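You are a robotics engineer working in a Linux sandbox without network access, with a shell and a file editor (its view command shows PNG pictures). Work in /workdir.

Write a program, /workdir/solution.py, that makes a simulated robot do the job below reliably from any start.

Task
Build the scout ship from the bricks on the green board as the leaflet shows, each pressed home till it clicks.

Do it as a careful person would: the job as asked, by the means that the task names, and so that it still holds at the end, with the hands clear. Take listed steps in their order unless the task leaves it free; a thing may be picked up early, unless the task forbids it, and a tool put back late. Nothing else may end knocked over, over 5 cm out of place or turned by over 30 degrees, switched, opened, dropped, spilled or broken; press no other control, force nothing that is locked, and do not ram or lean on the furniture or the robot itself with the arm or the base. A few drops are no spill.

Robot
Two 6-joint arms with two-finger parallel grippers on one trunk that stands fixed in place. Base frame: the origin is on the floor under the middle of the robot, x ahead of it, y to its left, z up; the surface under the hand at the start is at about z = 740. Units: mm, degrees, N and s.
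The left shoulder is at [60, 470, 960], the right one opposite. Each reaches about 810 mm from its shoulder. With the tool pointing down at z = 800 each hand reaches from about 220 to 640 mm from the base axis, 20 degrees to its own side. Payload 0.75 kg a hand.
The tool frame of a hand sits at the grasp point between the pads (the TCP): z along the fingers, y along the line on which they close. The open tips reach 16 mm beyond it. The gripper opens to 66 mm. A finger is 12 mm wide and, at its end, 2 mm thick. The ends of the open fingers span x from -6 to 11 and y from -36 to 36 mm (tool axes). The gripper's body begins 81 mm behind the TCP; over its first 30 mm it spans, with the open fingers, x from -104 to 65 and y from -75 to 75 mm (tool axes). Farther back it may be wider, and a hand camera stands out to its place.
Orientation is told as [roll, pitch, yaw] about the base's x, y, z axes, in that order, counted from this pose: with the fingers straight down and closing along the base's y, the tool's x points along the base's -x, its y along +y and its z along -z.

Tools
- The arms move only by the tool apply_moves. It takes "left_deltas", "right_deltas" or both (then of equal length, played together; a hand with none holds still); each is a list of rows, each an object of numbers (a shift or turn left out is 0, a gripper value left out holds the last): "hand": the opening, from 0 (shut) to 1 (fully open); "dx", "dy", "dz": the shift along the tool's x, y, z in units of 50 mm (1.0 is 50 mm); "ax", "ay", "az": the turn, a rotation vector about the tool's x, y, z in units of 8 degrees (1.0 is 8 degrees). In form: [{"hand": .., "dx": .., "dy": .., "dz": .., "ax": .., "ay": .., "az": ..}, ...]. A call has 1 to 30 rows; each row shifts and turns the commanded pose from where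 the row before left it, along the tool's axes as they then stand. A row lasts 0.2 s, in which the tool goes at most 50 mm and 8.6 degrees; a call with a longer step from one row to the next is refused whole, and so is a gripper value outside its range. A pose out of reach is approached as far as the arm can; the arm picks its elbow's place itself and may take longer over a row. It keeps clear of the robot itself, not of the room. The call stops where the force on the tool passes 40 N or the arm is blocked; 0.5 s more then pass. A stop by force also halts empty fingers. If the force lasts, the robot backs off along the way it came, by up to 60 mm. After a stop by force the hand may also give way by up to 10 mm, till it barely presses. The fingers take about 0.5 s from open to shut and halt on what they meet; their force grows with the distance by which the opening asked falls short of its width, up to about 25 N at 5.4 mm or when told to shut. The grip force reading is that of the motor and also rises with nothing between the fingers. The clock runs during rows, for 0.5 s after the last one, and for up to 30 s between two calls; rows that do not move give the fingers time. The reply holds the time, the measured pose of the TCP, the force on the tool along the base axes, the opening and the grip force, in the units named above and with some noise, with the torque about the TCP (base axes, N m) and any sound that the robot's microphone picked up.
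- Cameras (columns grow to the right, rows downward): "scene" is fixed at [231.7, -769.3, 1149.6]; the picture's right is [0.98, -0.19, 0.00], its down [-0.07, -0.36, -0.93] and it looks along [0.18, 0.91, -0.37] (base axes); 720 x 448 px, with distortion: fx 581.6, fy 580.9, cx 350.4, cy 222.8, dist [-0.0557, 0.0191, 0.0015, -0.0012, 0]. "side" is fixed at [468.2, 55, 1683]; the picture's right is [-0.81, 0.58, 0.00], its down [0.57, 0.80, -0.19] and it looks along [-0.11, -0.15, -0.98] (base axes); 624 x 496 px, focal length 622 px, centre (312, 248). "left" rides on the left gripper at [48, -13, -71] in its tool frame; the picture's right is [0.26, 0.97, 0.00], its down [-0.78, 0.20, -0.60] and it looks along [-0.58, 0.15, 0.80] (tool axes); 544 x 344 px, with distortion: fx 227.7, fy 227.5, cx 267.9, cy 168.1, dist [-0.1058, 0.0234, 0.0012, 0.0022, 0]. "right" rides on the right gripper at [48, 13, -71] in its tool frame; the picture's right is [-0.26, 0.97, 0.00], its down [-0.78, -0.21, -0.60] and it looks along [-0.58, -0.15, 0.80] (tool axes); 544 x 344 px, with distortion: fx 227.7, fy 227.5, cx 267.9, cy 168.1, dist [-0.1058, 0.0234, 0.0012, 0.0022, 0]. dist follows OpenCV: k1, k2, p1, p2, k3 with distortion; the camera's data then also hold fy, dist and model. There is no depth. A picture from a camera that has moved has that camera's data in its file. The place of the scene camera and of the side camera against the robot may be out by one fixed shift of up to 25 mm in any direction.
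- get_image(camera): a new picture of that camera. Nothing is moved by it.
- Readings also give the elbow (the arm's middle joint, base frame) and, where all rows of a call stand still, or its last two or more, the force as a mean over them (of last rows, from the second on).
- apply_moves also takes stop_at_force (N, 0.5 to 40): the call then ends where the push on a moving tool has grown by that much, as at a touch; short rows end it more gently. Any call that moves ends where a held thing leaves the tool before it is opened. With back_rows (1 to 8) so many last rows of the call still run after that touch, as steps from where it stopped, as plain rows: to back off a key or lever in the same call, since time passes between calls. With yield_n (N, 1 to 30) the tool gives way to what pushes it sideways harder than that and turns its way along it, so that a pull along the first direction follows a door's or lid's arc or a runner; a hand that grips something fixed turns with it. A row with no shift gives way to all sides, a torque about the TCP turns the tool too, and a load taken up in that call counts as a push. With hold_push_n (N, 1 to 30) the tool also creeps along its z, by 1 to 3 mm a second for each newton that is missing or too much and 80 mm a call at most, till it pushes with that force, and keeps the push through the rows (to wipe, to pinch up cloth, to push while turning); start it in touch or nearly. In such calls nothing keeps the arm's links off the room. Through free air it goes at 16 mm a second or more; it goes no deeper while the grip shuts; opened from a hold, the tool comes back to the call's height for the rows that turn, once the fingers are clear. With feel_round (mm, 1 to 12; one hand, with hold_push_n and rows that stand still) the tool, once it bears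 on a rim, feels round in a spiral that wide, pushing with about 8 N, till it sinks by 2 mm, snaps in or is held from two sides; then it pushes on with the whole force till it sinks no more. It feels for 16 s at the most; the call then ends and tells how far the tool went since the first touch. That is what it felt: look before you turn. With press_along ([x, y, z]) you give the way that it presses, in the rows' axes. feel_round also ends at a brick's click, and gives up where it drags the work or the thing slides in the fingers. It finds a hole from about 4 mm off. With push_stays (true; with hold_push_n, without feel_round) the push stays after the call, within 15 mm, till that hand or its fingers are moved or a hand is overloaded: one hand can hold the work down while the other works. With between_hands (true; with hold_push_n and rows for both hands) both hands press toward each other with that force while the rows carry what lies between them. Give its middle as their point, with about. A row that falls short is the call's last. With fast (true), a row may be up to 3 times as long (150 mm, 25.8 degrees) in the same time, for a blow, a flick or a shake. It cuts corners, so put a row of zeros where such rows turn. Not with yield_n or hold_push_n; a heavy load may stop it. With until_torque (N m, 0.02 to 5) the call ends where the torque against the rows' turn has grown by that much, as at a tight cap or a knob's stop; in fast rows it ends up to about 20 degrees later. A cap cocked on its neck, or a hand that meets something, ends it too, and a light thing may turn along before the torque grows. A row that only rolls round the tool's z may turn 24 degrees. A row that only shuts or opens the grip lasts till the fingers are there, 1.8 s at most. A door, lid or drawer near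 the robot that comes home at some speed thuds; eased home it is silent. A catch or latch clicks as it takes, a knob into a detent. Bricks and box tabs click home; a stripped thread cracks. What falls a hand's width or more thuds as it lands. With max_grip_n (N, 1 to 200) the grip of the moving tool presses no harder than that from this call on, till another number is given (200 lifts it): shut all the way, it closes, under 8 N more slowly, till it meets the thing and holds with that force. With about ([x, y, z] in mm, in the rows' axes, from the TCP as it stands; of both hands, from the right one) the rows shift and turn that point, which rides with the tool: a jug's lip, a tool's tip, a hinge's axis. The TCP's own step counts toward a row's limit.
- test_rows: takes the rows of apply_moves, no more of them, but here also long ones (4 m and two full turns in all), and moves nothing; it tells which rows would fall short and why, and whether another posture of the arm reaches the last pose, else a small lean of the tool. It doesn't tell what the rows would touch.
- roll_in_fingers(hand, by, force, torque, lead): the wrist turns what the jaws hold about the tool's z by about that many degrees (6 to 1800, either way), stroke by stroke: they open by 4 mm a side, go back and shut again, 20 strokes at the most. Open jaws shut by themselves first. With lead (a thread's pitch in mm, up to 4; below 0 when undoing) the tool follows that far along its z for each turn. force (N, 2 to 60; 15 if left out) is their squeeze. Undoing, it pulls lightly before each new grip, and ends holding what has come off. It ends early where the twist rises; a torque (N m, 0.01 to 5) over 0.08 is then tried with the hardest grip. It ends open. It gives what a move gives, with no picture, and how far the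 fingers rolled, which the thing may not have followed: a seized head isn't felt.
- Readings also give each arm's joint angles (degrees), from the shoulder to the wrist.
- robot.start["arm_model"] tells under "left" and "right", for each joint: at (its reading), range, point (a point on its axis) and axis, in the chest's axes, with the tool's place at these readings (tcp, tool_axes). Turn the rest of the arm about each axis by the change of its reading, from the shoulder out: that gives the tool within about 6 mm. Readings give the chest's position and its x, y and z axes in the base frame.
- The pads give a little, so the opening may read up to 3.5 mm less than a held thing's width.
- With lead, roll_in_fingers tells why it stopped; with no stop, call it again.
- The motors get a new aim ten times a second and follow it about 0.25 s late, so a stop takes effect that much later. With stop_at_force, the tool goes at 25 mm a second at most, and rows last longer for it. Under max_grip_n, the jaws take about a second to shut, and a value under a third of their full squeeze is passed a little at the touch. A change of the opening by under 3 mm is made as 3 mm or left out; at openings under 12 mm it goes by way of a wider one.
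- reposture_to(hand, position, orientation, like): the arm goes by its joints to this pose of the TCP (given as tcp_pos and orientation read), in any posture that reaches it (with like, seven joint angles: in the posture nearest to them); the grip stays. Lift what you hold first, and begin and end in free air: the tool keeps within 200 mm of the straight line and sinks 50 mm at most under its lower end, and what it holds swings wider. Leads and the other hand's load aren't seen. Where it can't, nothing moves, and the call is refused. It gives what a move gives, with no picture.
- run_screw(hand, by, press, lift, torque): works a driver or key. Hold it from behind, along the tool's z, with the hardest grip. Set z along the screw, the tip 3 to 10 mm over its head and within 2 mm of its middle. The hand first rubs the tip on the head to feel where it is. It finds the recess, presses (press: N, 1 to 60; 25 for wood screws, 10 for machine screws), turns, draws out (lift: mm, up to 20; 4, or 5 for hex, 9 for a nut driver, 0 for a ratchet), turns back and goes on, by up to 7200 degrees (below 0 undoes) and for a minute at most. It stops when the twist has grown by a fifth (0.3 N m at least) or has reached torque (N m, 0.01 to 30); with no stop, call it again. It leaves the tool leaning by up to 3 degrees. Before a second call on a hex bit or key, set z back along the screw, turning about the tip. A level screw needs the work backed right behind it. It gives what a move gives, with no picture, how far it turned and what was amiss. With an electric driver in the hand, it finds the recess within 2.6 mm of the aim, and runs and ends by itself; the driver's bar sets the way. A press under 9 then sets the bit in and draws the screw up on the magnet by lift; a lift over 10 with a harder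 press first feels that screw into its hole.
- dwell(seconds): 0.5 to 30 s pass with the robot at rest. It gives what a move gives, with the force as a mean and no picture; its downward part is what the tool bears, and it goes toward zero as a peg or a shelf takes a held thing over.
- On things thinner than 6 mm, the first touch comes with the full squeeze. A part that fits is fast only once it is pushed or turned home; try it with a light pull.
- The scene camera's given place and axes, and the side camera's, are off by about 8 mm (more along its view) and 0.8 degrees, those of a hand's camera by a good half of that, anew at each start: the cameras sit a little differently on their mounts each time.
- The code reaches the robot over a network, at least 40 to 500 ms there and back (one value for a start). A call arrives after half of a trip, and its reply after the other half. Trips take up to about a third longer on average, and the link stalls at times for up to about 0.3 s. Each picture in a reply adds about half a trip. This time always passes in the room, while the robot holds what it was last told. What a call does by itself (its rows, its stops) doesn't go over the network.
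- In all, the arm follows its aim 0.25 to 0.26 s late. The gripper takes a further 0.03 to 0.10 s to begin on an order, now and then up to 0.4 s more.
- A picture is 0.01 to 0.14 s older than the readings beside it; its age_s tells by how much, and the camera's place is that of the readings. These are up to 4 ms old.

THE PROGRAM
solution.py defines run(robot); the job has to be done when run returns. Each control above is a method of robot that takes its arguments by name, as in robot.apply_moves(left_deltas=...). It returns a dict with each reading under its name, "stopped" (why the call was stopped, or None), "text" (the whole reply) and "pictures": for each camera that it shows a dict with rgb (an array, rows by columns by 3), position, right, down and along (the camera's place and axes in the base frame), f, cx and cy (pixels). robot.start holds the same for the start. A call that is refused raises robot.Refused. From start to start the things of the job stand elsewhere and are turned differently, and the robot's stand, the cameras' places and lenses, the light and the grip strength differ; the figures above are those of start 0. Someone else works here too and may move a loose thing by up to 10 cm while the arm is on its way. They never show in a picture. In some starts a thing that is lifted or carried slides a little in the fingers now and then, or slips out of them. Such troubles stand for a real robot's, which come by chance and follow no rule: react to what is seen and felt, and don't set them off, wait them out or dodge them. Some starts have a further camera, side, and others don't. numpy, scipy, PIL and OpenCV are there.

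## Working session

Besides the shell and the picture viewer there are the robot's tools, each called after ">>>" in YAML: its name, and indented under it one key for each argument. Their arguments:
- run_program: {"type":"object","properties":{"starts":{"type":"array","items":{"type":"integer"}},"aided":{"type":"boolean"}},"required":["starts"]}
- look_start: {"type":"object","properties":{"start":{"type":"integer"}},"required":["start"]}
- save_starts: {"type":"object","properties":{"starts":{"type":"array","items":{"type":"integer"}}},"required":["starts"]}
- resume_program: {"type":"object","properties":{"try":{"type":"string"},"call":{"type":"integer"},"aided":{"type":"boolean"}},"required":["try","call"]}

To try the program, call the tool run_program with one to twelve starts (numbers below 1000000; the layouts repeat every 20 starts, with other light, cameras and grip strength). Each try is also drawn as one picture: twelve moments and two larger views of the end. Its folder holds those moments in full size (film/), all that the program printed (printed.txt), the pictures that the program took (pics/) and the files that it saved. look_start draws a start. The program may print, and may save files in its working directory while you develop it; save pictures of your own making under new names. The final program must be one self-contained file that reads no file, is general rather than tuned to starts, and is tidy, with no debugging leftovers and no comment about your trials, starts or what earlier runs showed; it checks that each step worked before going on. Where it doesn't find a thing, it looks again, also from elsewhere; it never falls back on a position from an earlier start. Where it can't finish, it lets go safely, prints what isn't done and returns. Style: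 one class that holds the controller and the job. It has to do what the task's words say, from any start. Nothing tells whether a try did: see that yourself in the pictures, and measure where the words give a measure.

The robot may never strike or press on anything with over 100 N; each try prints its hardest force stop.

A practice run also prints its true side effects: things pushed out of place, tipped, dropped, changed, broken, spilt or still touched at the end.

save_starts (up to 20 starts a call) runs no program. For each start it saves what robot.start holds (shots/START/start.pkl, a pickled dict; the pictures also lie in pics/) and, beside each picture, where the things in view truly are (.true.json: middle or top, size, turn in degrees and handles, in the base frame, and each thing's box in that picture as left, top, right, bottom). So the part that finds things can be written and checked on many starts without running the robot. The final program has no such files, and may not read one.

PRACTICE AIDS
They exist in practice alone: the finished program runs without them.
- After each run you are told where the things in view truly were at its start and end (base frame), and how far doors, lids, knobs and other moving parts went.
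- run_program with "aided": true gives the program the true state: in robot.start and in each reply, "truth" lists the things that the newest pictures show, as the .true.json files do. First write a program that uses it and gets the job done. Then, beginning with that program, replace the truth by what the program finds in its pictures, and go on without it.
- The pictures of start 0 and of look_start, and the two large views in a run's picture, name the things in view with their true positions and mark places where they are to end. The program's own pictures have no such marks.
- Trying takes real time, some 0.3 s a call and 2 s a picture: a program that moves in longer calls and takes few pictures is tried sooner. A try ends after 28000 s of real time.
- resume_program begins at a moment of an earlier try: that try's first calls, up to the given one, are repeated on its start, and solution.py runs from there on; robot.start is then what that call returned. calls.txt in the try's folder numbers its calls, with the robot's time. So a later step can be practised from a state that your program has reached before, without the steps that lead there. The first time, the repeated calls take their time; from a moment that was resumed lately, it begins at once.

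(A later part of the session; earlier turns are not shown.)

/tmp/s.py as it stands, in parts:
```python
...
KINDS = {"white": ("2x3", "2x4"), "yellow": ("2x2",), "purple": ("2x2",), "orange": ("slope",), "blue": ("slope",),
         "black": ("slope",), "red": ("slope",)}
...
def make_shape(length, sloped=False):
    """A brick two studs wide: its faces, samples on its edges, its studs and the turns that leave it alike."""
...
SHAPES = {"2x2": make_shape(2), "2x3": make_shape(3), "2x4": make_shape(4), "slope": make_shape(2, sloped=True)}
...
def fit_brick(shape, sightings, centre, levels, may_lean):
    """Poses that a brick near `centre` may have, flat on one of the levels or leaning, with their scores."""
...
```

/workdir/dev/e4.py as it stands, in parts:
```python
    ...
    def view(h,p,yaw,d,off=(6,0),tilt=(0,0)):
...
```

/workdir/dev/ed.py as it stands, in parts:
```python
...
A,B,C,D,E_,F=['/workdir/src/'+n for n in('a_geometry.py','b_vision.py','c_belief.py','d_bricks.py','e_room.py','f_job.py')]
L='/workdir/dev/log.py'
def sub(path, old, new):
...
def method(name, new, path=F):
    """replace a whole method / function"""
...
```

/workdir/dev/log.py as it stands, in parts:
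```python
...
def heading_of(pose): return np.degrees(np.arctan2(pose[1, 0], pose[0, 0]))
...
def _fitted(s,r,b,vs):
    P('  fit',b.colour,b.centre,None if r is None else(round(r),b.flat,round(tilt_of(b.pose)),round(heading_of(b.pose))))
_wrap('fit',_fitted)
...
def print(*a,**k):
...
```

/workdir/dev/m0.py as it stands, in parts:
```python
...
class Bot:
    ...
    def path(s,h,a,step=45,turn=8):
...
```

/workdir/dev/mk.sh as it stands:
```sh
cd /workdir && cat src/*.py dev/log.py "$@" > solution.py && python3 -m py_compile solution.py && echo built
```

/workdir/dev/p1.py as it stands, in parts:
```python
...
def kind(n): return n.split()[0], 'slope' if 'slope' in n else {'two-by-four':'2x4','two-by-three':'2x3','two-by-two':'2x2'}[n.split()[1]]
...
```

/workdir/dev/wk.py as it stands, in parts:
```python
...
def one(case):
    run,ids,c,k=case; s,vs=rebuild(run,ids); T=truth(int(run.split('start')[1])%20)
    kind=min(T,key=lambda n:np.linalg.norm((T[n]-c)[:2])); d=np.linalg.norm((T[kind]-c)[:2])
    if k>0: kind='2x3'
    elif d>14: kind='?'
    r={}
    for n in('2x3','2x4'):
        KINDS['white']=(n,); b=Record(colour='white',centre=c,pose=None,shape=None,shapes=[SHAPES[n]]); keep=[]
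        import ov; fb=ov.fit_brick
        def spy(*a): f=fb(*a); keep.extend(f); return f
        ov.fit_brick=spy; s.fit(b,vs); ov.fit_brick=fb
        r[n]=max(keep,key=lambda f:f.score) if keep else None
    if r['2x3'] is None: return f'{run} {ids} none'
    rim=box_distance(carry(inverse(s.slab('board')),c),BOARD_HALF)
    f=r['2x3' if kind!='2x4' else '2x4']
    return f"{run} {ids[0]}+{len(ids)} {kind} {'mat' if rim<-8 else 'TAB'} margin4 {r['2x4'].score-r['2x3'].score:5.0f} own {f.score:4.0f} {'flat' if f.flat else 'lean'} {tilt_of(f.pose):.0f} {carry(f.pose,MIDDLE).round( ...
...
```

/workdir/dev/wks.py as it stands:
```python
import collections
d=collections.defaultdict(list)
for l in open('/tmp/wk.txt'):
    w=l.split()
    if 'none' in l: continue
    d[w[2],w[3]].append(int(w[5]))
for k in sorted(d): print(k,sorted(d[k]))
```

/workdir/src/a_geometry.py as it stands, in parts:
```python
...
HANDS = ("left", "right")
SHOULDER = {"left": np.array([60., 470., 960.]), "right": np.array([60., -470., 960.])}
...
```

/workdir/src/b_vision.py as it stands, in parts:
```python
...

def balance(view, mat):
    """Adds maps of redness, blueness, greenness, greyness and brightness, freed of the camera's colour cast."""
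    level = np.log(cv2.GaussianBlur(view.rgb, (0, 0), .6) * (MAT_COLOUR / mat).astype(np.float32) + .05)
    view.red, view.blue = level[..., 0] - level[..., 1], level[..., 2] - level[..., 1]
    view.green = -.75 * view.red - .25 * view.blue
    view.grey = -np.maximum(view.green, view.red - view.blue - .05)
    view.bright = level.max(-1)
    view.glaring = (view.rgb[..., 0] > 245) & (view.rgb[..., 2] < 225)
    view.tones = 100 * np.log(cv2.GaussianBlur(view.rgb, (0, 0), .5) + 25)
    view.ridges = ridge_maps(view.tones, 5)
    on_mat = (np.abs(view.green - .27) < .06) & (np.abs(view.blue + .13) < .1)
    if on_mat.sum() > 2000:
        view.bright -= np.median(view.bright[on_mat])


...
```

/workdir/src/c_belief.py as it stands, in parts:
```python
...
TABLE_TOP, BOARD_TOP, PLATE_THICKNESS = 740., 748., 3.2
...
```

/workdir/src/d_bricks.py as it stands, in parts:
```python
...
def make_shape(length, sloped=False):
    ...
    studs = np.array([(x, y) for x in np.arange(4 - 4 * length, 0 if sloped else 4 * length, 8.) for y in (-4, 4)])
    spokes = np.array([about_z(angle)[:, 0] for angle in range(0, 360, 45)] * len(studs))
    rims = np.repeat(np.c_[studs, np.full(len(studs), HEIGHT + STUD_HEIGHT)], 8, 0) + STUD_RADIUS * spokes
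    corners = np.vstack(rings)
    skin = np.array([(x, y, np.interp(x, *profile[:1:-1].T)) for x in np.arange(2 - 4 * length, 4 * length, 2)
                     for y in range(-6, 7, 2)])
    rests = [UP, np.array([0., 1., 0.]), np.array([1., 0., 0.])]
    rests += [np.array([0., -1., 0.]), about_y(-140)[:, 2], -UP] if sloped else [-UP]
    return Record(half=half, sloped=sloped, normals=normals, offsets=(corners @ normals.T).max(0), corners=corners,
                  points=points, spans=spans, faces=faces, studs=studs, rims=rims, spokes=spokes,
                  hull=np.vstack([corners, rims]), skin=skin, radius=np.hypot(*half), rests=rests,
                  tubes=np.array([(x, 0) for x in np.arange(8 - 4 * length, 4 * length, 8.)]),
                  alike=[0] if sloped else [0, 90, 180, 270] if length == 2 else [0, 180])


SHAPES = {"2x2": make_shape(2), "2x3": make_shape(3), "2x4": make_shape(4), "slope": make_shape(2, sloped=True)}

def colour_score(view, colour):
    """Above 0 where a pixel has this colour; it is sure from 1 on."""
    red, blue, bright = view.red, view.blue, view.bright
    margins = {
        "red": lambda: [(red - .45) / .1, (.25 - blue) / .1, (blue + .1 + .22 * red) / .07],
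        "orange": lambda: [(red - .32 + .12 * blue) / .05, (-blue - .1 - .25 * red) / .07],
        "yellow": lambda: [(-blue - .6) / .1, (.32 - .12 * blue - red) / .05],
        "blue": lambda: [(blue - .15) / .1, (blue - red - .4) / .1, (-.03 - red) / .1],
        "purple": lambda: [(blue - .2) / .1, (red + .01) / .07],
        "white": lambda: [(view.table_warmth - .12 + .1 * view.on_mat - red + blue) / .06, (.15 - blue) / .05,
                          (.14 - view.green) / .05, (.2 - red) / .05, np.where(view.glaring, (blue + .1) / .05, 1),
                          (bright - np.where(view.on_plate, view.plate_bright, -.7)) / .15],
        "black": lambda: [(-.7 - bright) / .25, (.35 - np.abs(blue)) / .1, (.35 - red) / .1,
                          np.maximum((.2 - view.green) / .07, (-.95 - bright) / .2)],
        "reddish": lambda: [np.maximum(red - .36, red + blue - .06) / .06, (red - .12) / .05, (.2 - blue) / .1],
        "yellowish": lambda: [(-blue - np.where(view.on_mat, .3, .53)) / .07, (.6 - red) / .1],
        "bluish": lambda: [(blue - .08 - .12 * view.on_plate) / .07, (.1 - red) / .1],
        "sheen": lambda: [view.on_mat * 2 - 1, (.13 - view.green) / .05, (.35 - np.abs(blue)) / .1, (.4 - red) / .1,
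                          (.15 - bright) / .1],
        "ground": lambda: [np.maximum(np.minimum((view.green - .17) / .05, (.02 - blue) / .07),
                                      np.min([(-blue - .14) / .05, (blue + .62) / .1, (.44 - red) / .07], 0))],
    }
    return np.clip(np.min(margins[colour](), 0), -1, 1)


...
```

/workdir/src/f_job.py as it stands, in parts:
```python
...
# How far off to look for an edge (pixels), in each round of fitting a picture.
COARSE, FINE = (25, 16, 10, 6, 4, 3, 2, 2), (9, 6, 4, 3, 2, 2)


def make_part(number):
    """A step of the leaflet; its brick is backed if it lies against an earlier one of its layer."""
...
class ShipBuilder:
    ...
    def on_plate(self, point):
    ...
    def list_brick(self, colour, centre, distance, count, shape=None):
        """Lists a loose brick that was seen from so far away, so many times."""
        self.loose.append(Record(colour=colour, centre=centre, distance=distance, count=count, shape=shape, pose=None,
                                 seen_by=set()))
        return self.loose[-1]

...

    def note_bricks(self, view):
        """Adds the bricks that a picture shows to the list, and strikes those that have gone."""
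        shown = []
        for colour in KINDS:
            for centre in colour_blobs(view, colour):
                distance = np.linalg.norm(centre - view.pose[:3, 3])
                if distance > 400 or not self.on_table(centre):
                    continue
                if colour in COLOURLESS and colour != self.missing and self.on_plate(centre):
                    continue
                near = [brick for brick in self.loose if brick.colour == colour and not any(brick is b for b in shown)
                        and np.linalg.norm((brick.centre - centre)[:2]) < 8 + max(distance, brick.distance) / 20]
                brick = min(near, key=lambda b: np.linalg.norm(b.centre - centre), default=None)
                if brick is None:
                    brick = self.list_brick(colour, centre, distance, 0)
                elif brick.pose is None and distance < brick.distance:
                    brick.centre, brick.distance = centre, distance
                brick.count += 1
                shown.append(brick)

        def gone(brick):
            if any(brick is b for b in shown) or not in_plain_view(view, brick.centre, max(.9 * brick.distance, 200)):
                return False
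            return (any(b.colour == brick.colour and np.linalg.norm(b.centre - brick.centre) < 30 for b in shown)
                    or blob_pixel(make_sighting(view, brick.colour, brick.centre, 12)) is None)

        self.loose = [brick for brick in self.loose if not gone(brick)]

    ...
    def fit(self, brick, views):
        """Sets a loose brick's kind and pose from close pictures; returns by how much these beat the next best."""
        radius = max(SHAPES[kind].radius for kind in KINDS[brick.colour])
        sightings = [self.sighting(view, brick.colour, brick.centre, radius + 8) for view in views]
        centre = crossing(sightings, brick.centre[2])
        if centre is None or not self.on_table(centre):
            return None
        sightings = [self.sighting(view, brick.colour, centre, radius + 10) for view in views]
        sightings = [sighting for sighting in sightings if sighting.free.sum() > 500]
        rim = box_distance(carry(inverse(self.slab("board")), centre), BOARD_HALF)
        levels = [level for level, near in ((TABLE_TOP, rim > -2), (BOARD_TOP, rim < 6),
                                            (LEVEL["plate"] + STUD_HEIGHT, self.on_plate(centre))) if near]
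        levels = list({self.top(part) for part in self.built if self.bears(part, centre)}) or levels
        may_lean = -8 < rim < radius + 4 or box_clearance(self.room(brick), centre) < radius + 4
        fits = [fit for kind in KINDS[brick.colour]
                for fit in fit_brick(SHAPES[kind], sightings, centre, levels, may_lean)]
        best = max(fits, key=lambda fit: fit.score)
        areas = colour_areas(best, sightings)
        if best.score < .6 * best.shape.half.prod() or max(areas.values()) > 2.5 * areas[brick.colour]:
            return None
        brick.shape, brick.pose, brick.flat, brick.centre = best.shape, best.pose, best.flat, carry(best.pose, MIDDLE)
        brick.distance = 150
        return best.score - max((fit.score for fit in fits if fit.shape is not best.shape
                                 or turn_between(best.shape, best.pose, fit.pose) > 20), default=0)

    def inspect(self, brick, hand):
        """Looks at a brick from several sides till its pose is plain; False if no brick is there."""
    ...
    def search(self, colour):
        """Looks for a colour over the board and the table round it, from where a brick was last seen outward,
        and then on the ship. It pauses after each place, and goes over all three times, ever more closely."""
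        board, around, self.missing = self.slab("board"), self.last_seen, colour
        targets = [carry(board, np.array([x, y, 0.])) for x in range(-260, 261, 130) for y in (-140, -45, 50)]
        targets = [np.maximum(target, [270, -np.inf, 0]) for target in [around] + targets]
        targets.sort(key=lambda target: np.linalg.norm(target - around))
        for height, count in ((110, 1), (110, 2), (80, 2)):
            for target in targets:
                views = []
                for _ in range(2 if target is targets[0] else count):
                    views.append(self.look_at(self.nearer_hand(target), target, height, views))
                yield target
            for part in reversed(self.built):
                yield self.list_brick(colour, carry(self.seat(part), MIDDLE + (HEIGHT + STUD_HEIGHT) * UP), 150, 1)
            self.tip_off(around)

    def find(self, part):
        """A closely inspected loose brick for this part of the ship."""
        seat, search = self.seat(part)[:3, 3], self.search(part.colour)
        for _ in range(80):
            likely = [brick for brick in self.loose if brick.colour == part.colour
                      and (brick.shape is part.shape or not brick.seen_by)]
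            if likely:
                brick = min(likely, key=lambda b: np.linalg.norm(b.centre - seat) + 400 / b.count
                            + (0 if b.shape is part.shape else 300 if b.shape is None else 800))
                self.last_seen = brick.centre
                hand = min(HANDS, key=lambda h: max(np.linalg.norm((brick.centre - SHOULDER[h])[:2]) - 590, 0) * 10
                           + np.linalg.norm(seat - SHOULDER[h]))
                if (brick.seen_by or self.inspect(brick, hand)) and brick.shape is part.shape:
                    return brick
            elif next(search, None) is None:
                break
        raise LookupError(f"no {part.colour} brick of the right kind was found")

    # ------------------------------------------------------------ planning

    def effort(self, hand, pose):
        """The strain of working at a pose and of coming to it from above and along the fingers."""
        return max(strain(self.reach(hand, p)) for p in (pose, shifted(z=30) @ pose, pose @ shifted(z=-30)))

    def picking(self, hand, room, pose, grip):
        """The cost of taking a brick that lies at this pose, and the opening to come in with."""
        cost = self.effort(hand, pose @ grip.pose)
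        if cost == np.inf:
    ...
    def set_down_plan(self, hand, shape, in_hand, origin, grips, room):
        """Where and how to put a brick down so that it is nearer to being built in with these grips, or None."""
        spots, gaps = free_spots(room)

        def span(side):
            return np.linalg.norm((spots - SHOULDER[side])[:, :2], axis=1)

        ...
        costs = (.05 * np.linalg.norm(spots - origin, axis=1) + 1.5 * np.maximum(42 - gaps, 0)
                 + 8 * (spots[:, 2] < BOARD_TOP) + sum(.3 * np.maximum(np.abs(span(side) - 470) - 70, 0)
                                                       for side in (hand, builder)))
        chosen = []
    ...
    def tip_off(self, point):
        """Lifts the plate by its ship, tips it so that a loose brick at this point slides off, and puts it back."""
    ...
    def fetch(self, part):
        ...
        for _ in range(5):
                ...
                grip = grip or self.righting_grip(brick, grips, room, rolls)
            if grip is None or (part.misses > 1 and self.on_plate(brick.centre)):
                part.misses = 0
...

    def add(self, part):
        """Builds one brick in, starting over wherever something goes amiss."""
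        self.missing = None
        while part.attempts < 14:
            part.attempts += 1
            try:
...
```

View /workdir/view/a.png

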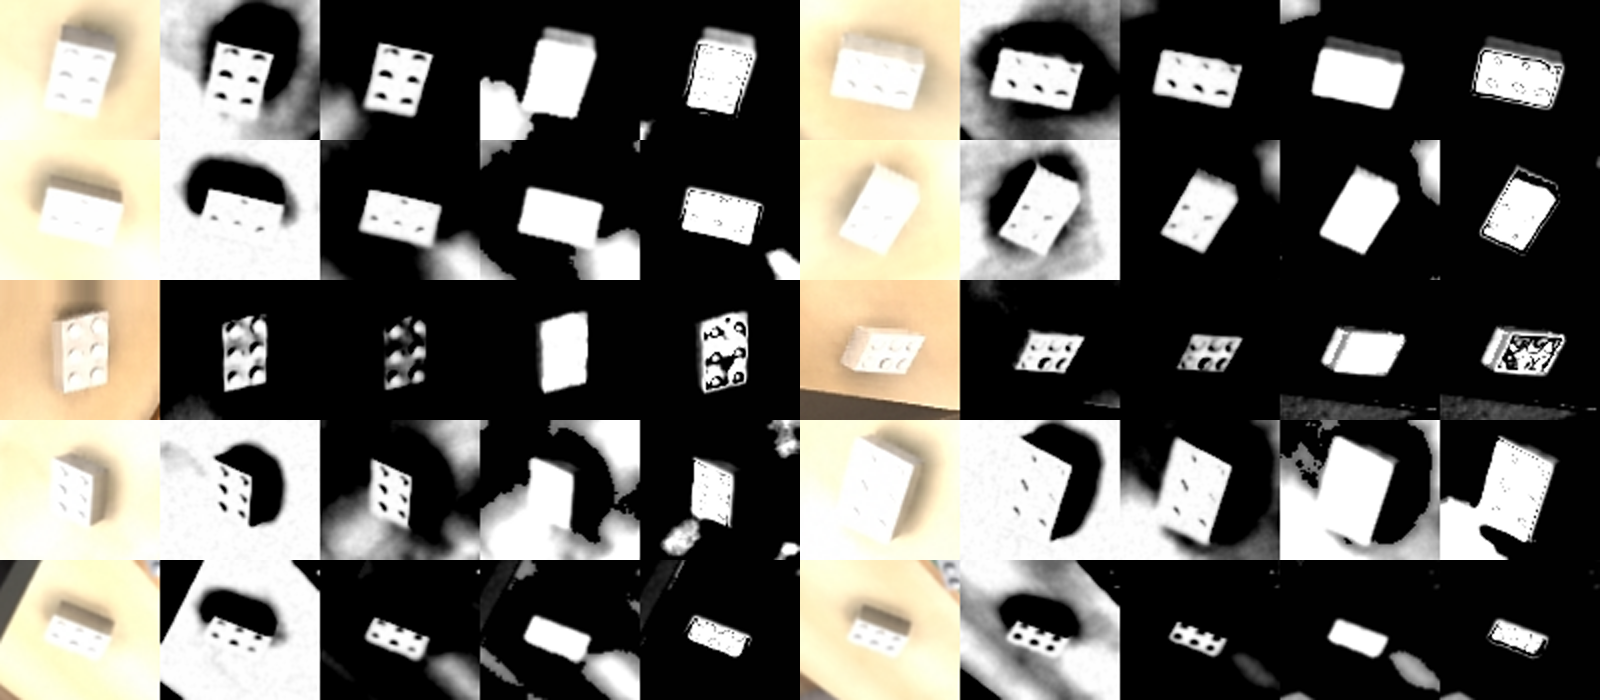

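```bash
cd /workdir; cp -r src bak/src_047; cp /tmp/wk.txt /tmp/wk_old.txt; cat > /tmp/e1.py <<'E'
import sys; sys.path.insert(0,'/workdir/dev')
from ed import *
sub(D,'''    return Record(half=half, sloped=sloped, normals=normals, offsets=(corners @ normals.T).max(0), corners=corners,
                  points=points, spans=spans, faces=faces, studs=studs, rims=rims, spokes=spokes,
                  hull=np.vstack([corners, rims]), skin=skin, radius=np.hypot(*half), rests=rests,
                  tubes=np.array([(x, 0) for x in np.arange(8 - 4 * length, 4 * length, 8.)]),
''','''    return Record(kind="slope" if sloped else f"2x{length}", half=half, sloped=sloped, normals=normals,
                  offsets=(corners @ normals.T).max(0), corners=corners, points=points, spans=spans, faces=faces,
                  studs=studs, rims=rims, spokes=spokes, hull=np.vstack([corners, rims]), skin=skin, rests=rests,
                  radius=np.hypot(*half), tubes=np.array([(x, 0) for x in np.arange(8 - 4 * length, 4 * length, 8.)]),
''')
sub(D,'''SHAPES = {"2x2": make_shape(2), "2x3": make_shape(3), "2x4": make_shape(4), "slope": make_shape(2, sloped=True)}''',
'''SHAPES = {shape.kind: shape for shape in (make_shape(2), make_shape(3), make_shape(4), make_shape(2, sloped=True))}''')
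sub(D,'''(bright - np.where(view.on_plate, view.plate_bright, -.7)) / .15],''','''(bright - np.where(view.on_plate, view.plate_bright, -.7)) / .15, 1 - 2 * view.washed],''')
sub(B,'''def balance(view, mat):''','''def washed_out(rgb):
    """Where a picture shows a wide stretch of overexposed table, which a white brick still outshines in blue."""
    clipped = (rgb[..., 1] > 246).astype(np.uint8)
    wide = cv2.dilate(cv2.erode(clipped, np.ones((31, 31))), np.ones((61, 61)))
    dull = wide * clipped * (cv2.GaussianBlur(rgb[..., 2], (0, 0), .6) < 251)
    return cv2.morphologyEx(dull, cv2.MORPH_OPEN, np.ones((3, 3))).astype(np.float32)


def balance(view, mat):''')
sub(B,'''    view.tones = 100''','''    view.washed = washed_out(view.rgb)
    view.tones = 100''')
# kinds
sub(F,'''        self.loose.append(Record(colour=colour, centre=centre, distance=distance, count=count, shape=shape, pose=None,
                                 seen_by=set()))''','''        self.loose.append(Record(colour=colour, centre=centre, distance=distance, count=count, shape=shape, pose=None,
                                 kinds=KINDS[colour] if shape is None else [shape.kind], odds=0, seen_by=set()))''')
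sub(F,'''        """Sets a loose brick's kind and pose from close pictures; returns by how much these beat the next best."""
        radius = max(SHAPES[kind].radius for kind in KINDS[brick.colour])
''','''        """Sets a loose brick's kind and pose from close pictures; returns by how much these beat the next best.

        The brick's odds tell by how much its kind beats any other that it might be.
        """
        used = [part.shape.kind for part in self.built if part.colour == brick.colour]
        shapes = [SHAPES[kind] for kind in [kind for kind in brick.kinds if kind not in used] or brick.kinds]
        radius = max(SHAPES[kind].radius for kind in KINDS[brick.colour])
''')
sub(F,'''        fits = [fit for kind in KINDS[brick.colour]
                for fit in fit_brick(SHAPES[kind], sightings, centre, levels, may_lean)]
''','''        fits = [fit for shape in shapes for fit in fit_brick(shape, sightings, centre, levels, may_lean)]
''')
sub(F,'''        if best.score < .6 * best.shape.half.prod() or max(areas.values()) > 2.5 * areas[brick.colour]:''',
'''        if best.score < (90 if brick.colour == "white" else 37) or max(areas.values()) > 2.5 * areas[brick.colour]:''')
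sub(F,'''        brick.distance = 150
        return best.score''','''        brick.odds = best.score - max((fit.score for fit in fits if fit.shape is not best.shape), default=-np.inf)
        brick.distance = 150
        return best.score''')
sub(F,'''            self.tip_off(around)

''','''            self.tip_off(around)
            for brick in self.loose:
                brick.seen_by = set()

''')
method('find','''
    def find(self, part):
        """A closely inspected loose brick for this part of the ship; in doubt about its kind, the likelier of two."""
        seat, search = self.seat(part)[:3, 3], self.search(part.colour)

        def odds(brick):
            return brick.odds if brick.shape is part.shape else -brick.odds

        for _ in range(80):
            bricks = [brick for brick in self.loose if brick.colour == part.colour]
            likely = [brick for brick in bricks if not brick.seen_by or odds(brick) > SURE]
            if likely:
                brick = min(likely, key=lambda b: np.linalg.norm(b.centre - seat) + 400 / b.count
                            + (0 if b.shape is part.shape else 300 if b.shape is None else 800))
                self.last_seen = brick.centre
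                hand = min(HANDS, key=lambda h: max(np.linalg.norm((brick.centre - SHOULDER[h])[:2]) - 590, 0) * 10
                           + np.linalg.norm(seat - SHOULDER[h]))
                if (brick.seen_by or self.inspect(brick, hand)) and odds(brick) > SURE:
                    brick.kinds = [part.shape.kind]
                    return brick
            elif len(bricks) > 1 and max(map(odds, bricks)) > -SURE:
                brick = max(bricks, key=odds)
                brick.kinds, brick.seen_by = [part.shape.kind], set()
            elif next(search, None) is None:
                break
        raise LookupError(f"no {part.colour} brick of the right kind was found")
''')
sub(F,'''COARSE, FINE = (25, 16, 10, 6, 4, 3, 2, 2), (9, 6, 4, 3, 2, 2)
''','''COARSE, FINE = (25, 16, 10, 6, 4, 3, 2, 2), (9, 6, 4, 3, 2, 2)
# The odds, in square mm of outline, from which the pictures leave no doubt about a brick's kind.
SURE = 80
''')
sub(F,'''            if grip is None or (part.misses > 1 and self.on_plate(brick.centre)):''','''            if grip is None or part.misses > 1:''')
sub(F,'''                 + 8 * (spots[:, 2] < BOARD_TOP) + sum(.3 * np.maximum(np.abs(span(side) - 470) - 70, 0)
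                                                       for side in (hand, builder)))''','''                 + (20 if shape.kind in KINDS["white"] else 8) * (spots[:, 2] < BOARD_TOP)
                 + sum(.3 * np.maximum(np.abs(span(side) - 470) - 70, 0) for side in (hand, builder)))''')
sub('/workdir/dev/wk.py',"KINDS['white']=(n,); b=Record(colour='white',centre=c,pose=None,shape=None,shapes=[SHAPES[n]])","b=Record(colour='white',centre=c,pose=None,shape=None,kinds=[n])")
sub(L,"round(heading_of(b.pose))))","round(heading_of(b.pose)),b.shape.kind,round(min(b.odds,999))))")
E
python3 /tmp/e1.py && sh dev/mk.sh && python3 dev/near.py 047_start82 332 -1 745 92
```

```text
built
[92, 93, 94, 95, 98, 99, 101, 104, 107, 115, 116, 117]
```

View /workdir/view/a.png

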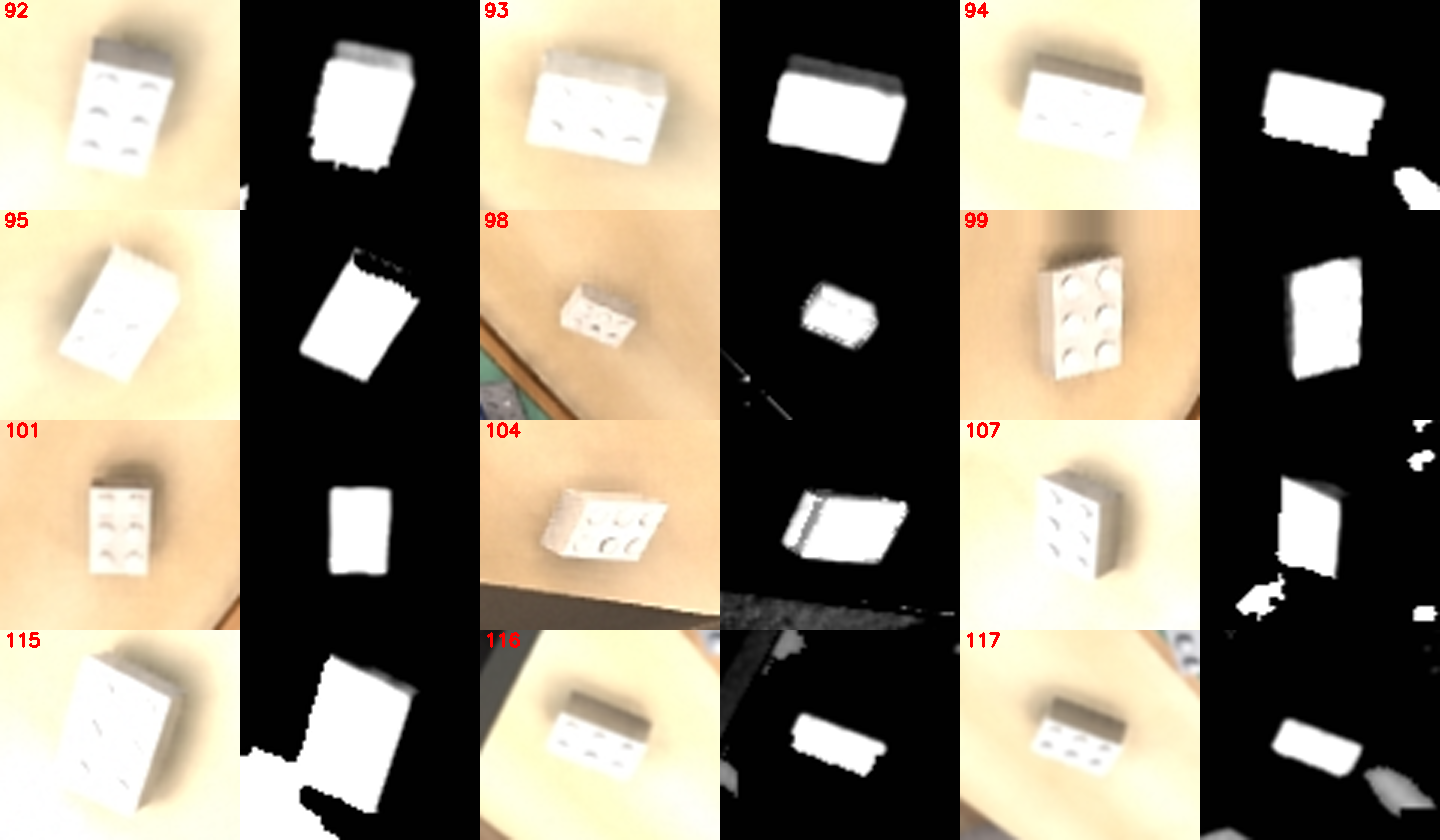

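```bash
cd /workdir; cat > /tmp/e2.py <<'E'
import sys; sys.path.insert(0,'/workdir/dev')
from ed import *
sub(F,'''            self.tip_off(around)
            for brick in self.loose:
                brick.seen_by = set()

''','''            self.tip_off(around)
            self.doubt_bricks()

''')
sub(F,'''    def note_bricks(self, view):''','''    def doubt_bricks(self):
        """Makes every loose brick due for a new inspection."""
        for brick in self.loose:
            brick.seen_by = set()

    def note_bricks(self, view):''')
sub(F,'''        self.missing = None
        while part.attempts < 14:''','''        self.missing = None
        self.doubt_bricks()
        while part.attempts < 14:''')
E
python3 /tmp/e2.py && sh dev/mk.sh && time python3 dev/wk.py '034_*' '046_*' '047_*' > /tmp/wk.txt; python3 dev/wks.py; python3 - <<'E'
o={tuple(l.split()[:2]):l.split() for l in open('/tmp/wk_old.txt') if 'none' not in l}
for l in open('/tmp/wk.txt'):
    w=l.split()
    if 'none' in l: print(l.strip()); continue
    p=o.get(tuple(w[:2]))
    if p and (abs(int(p[5])-int(w[5]))>12 or abs(int(p[7])-int(w[7]))>12): print(' '.join(p),'\n  ->',' '.join(w[4:]))
E
```

```text
built
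('2x3', 'TAB') [-207, -198, -198, -197, -197, -181, -180, -180, -178, -176, -176, -175, -175, -175, -170, -169, -165, -163, -158, -157, -156, -152, -146, -143, -141, -138, -101]
('2x3', 'mat') [-283, -280, -279, -275, -271, -271, -270, -266, -263, -261, -260, -259, -257, -257, -252, -252, -249, -248, -247, -247, -246, -246, -246, -245, -245, -244, -243, -241, -241, -239, -238, -236, -236, -232, -228, -226, -221, -201, -197, -197, -92, -62, -55, -53, -52, -40]
('2x4', 'TAB') [-70, -28, -14, -5, 19, 48, 90, 93, 115, 132, 140, 144, 157]
('2x4', 'mat') [48, 96, 105, 105, 107, 122, 123, 125, 125, 128, 131, 131, 132, 135, 135, 137, 138, 139, 140, 141, 143, 145, 148, 151, 152, 153, 155, 157]
('?', 'TAB') [58, 68, 86, 86, 87, 105, 109, 113]
('?', 'mat') [110, 126, 128, 134, 145, 157, 174]
034_start44 14+2 2x3 TAB margin4 -180 own 413 lean 28 [ 260. -154. 748.] 
  -> margin4 132 own 387 flat 90 [ 256. -107. 748.]
046_start66 14+2 2x4 mat margin4 48 own 389 flat 0 [ 342. -132. 753.] 
  -> margin4 -198 own 378 lean 29 [317. -85. 751.]
047_start82 27+2 ? TAB margin4 134 own 360 flat 0 [299. 88. 745.] 
  -> margin4 113 own 350 flat 0 [299. 89. 745.]
047_start82 92+2 2x3 TAB margin4 31 own 197 lean 45 [324. -9. 765.] 
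  -> margin4 -152 own 311 flat 0 [333. -1. 745.]
047_start82 92+3 2x3 TAB margin4 35 own 142 flat 90 [331. -8. 748.] 
  -> margin4 -146 own 309 flat 0 [332. -1. 745.]
047_start82 92+4 2x3 TAB margin4 -105 own 324 flat 0 [332. -1. 745.] 
  -> margin4 -143 own 320 flat 0 [332. -1. 745.]
047_start82 [135, 136] none
047_start82 195+2 2x3 mat margin4 -122 own 62 lean 13 [409. 33. 764.] 
  -> margin4 -55 own 62 lean 13 [409. 33. 764.]
047_start82 [201, 202] none
047_start82 230+2 2x3 mat margin4 -118 own 37 lean 10 [408. 33. 765.] 
  -> margin4 -53 own 37 lean 10 [408. 33. 765.]
047_start82 [236, 237] none
047_start84 14+2 2x4 TAB margin4 -70 own 29 lean 54 [ 257. -113. 757.] 
  -> margin4 -163 own 407 lean 31 [ 261. -153. 748.]
real	3m6.991s
user	6m3.633s
sys	0m1.451s
```

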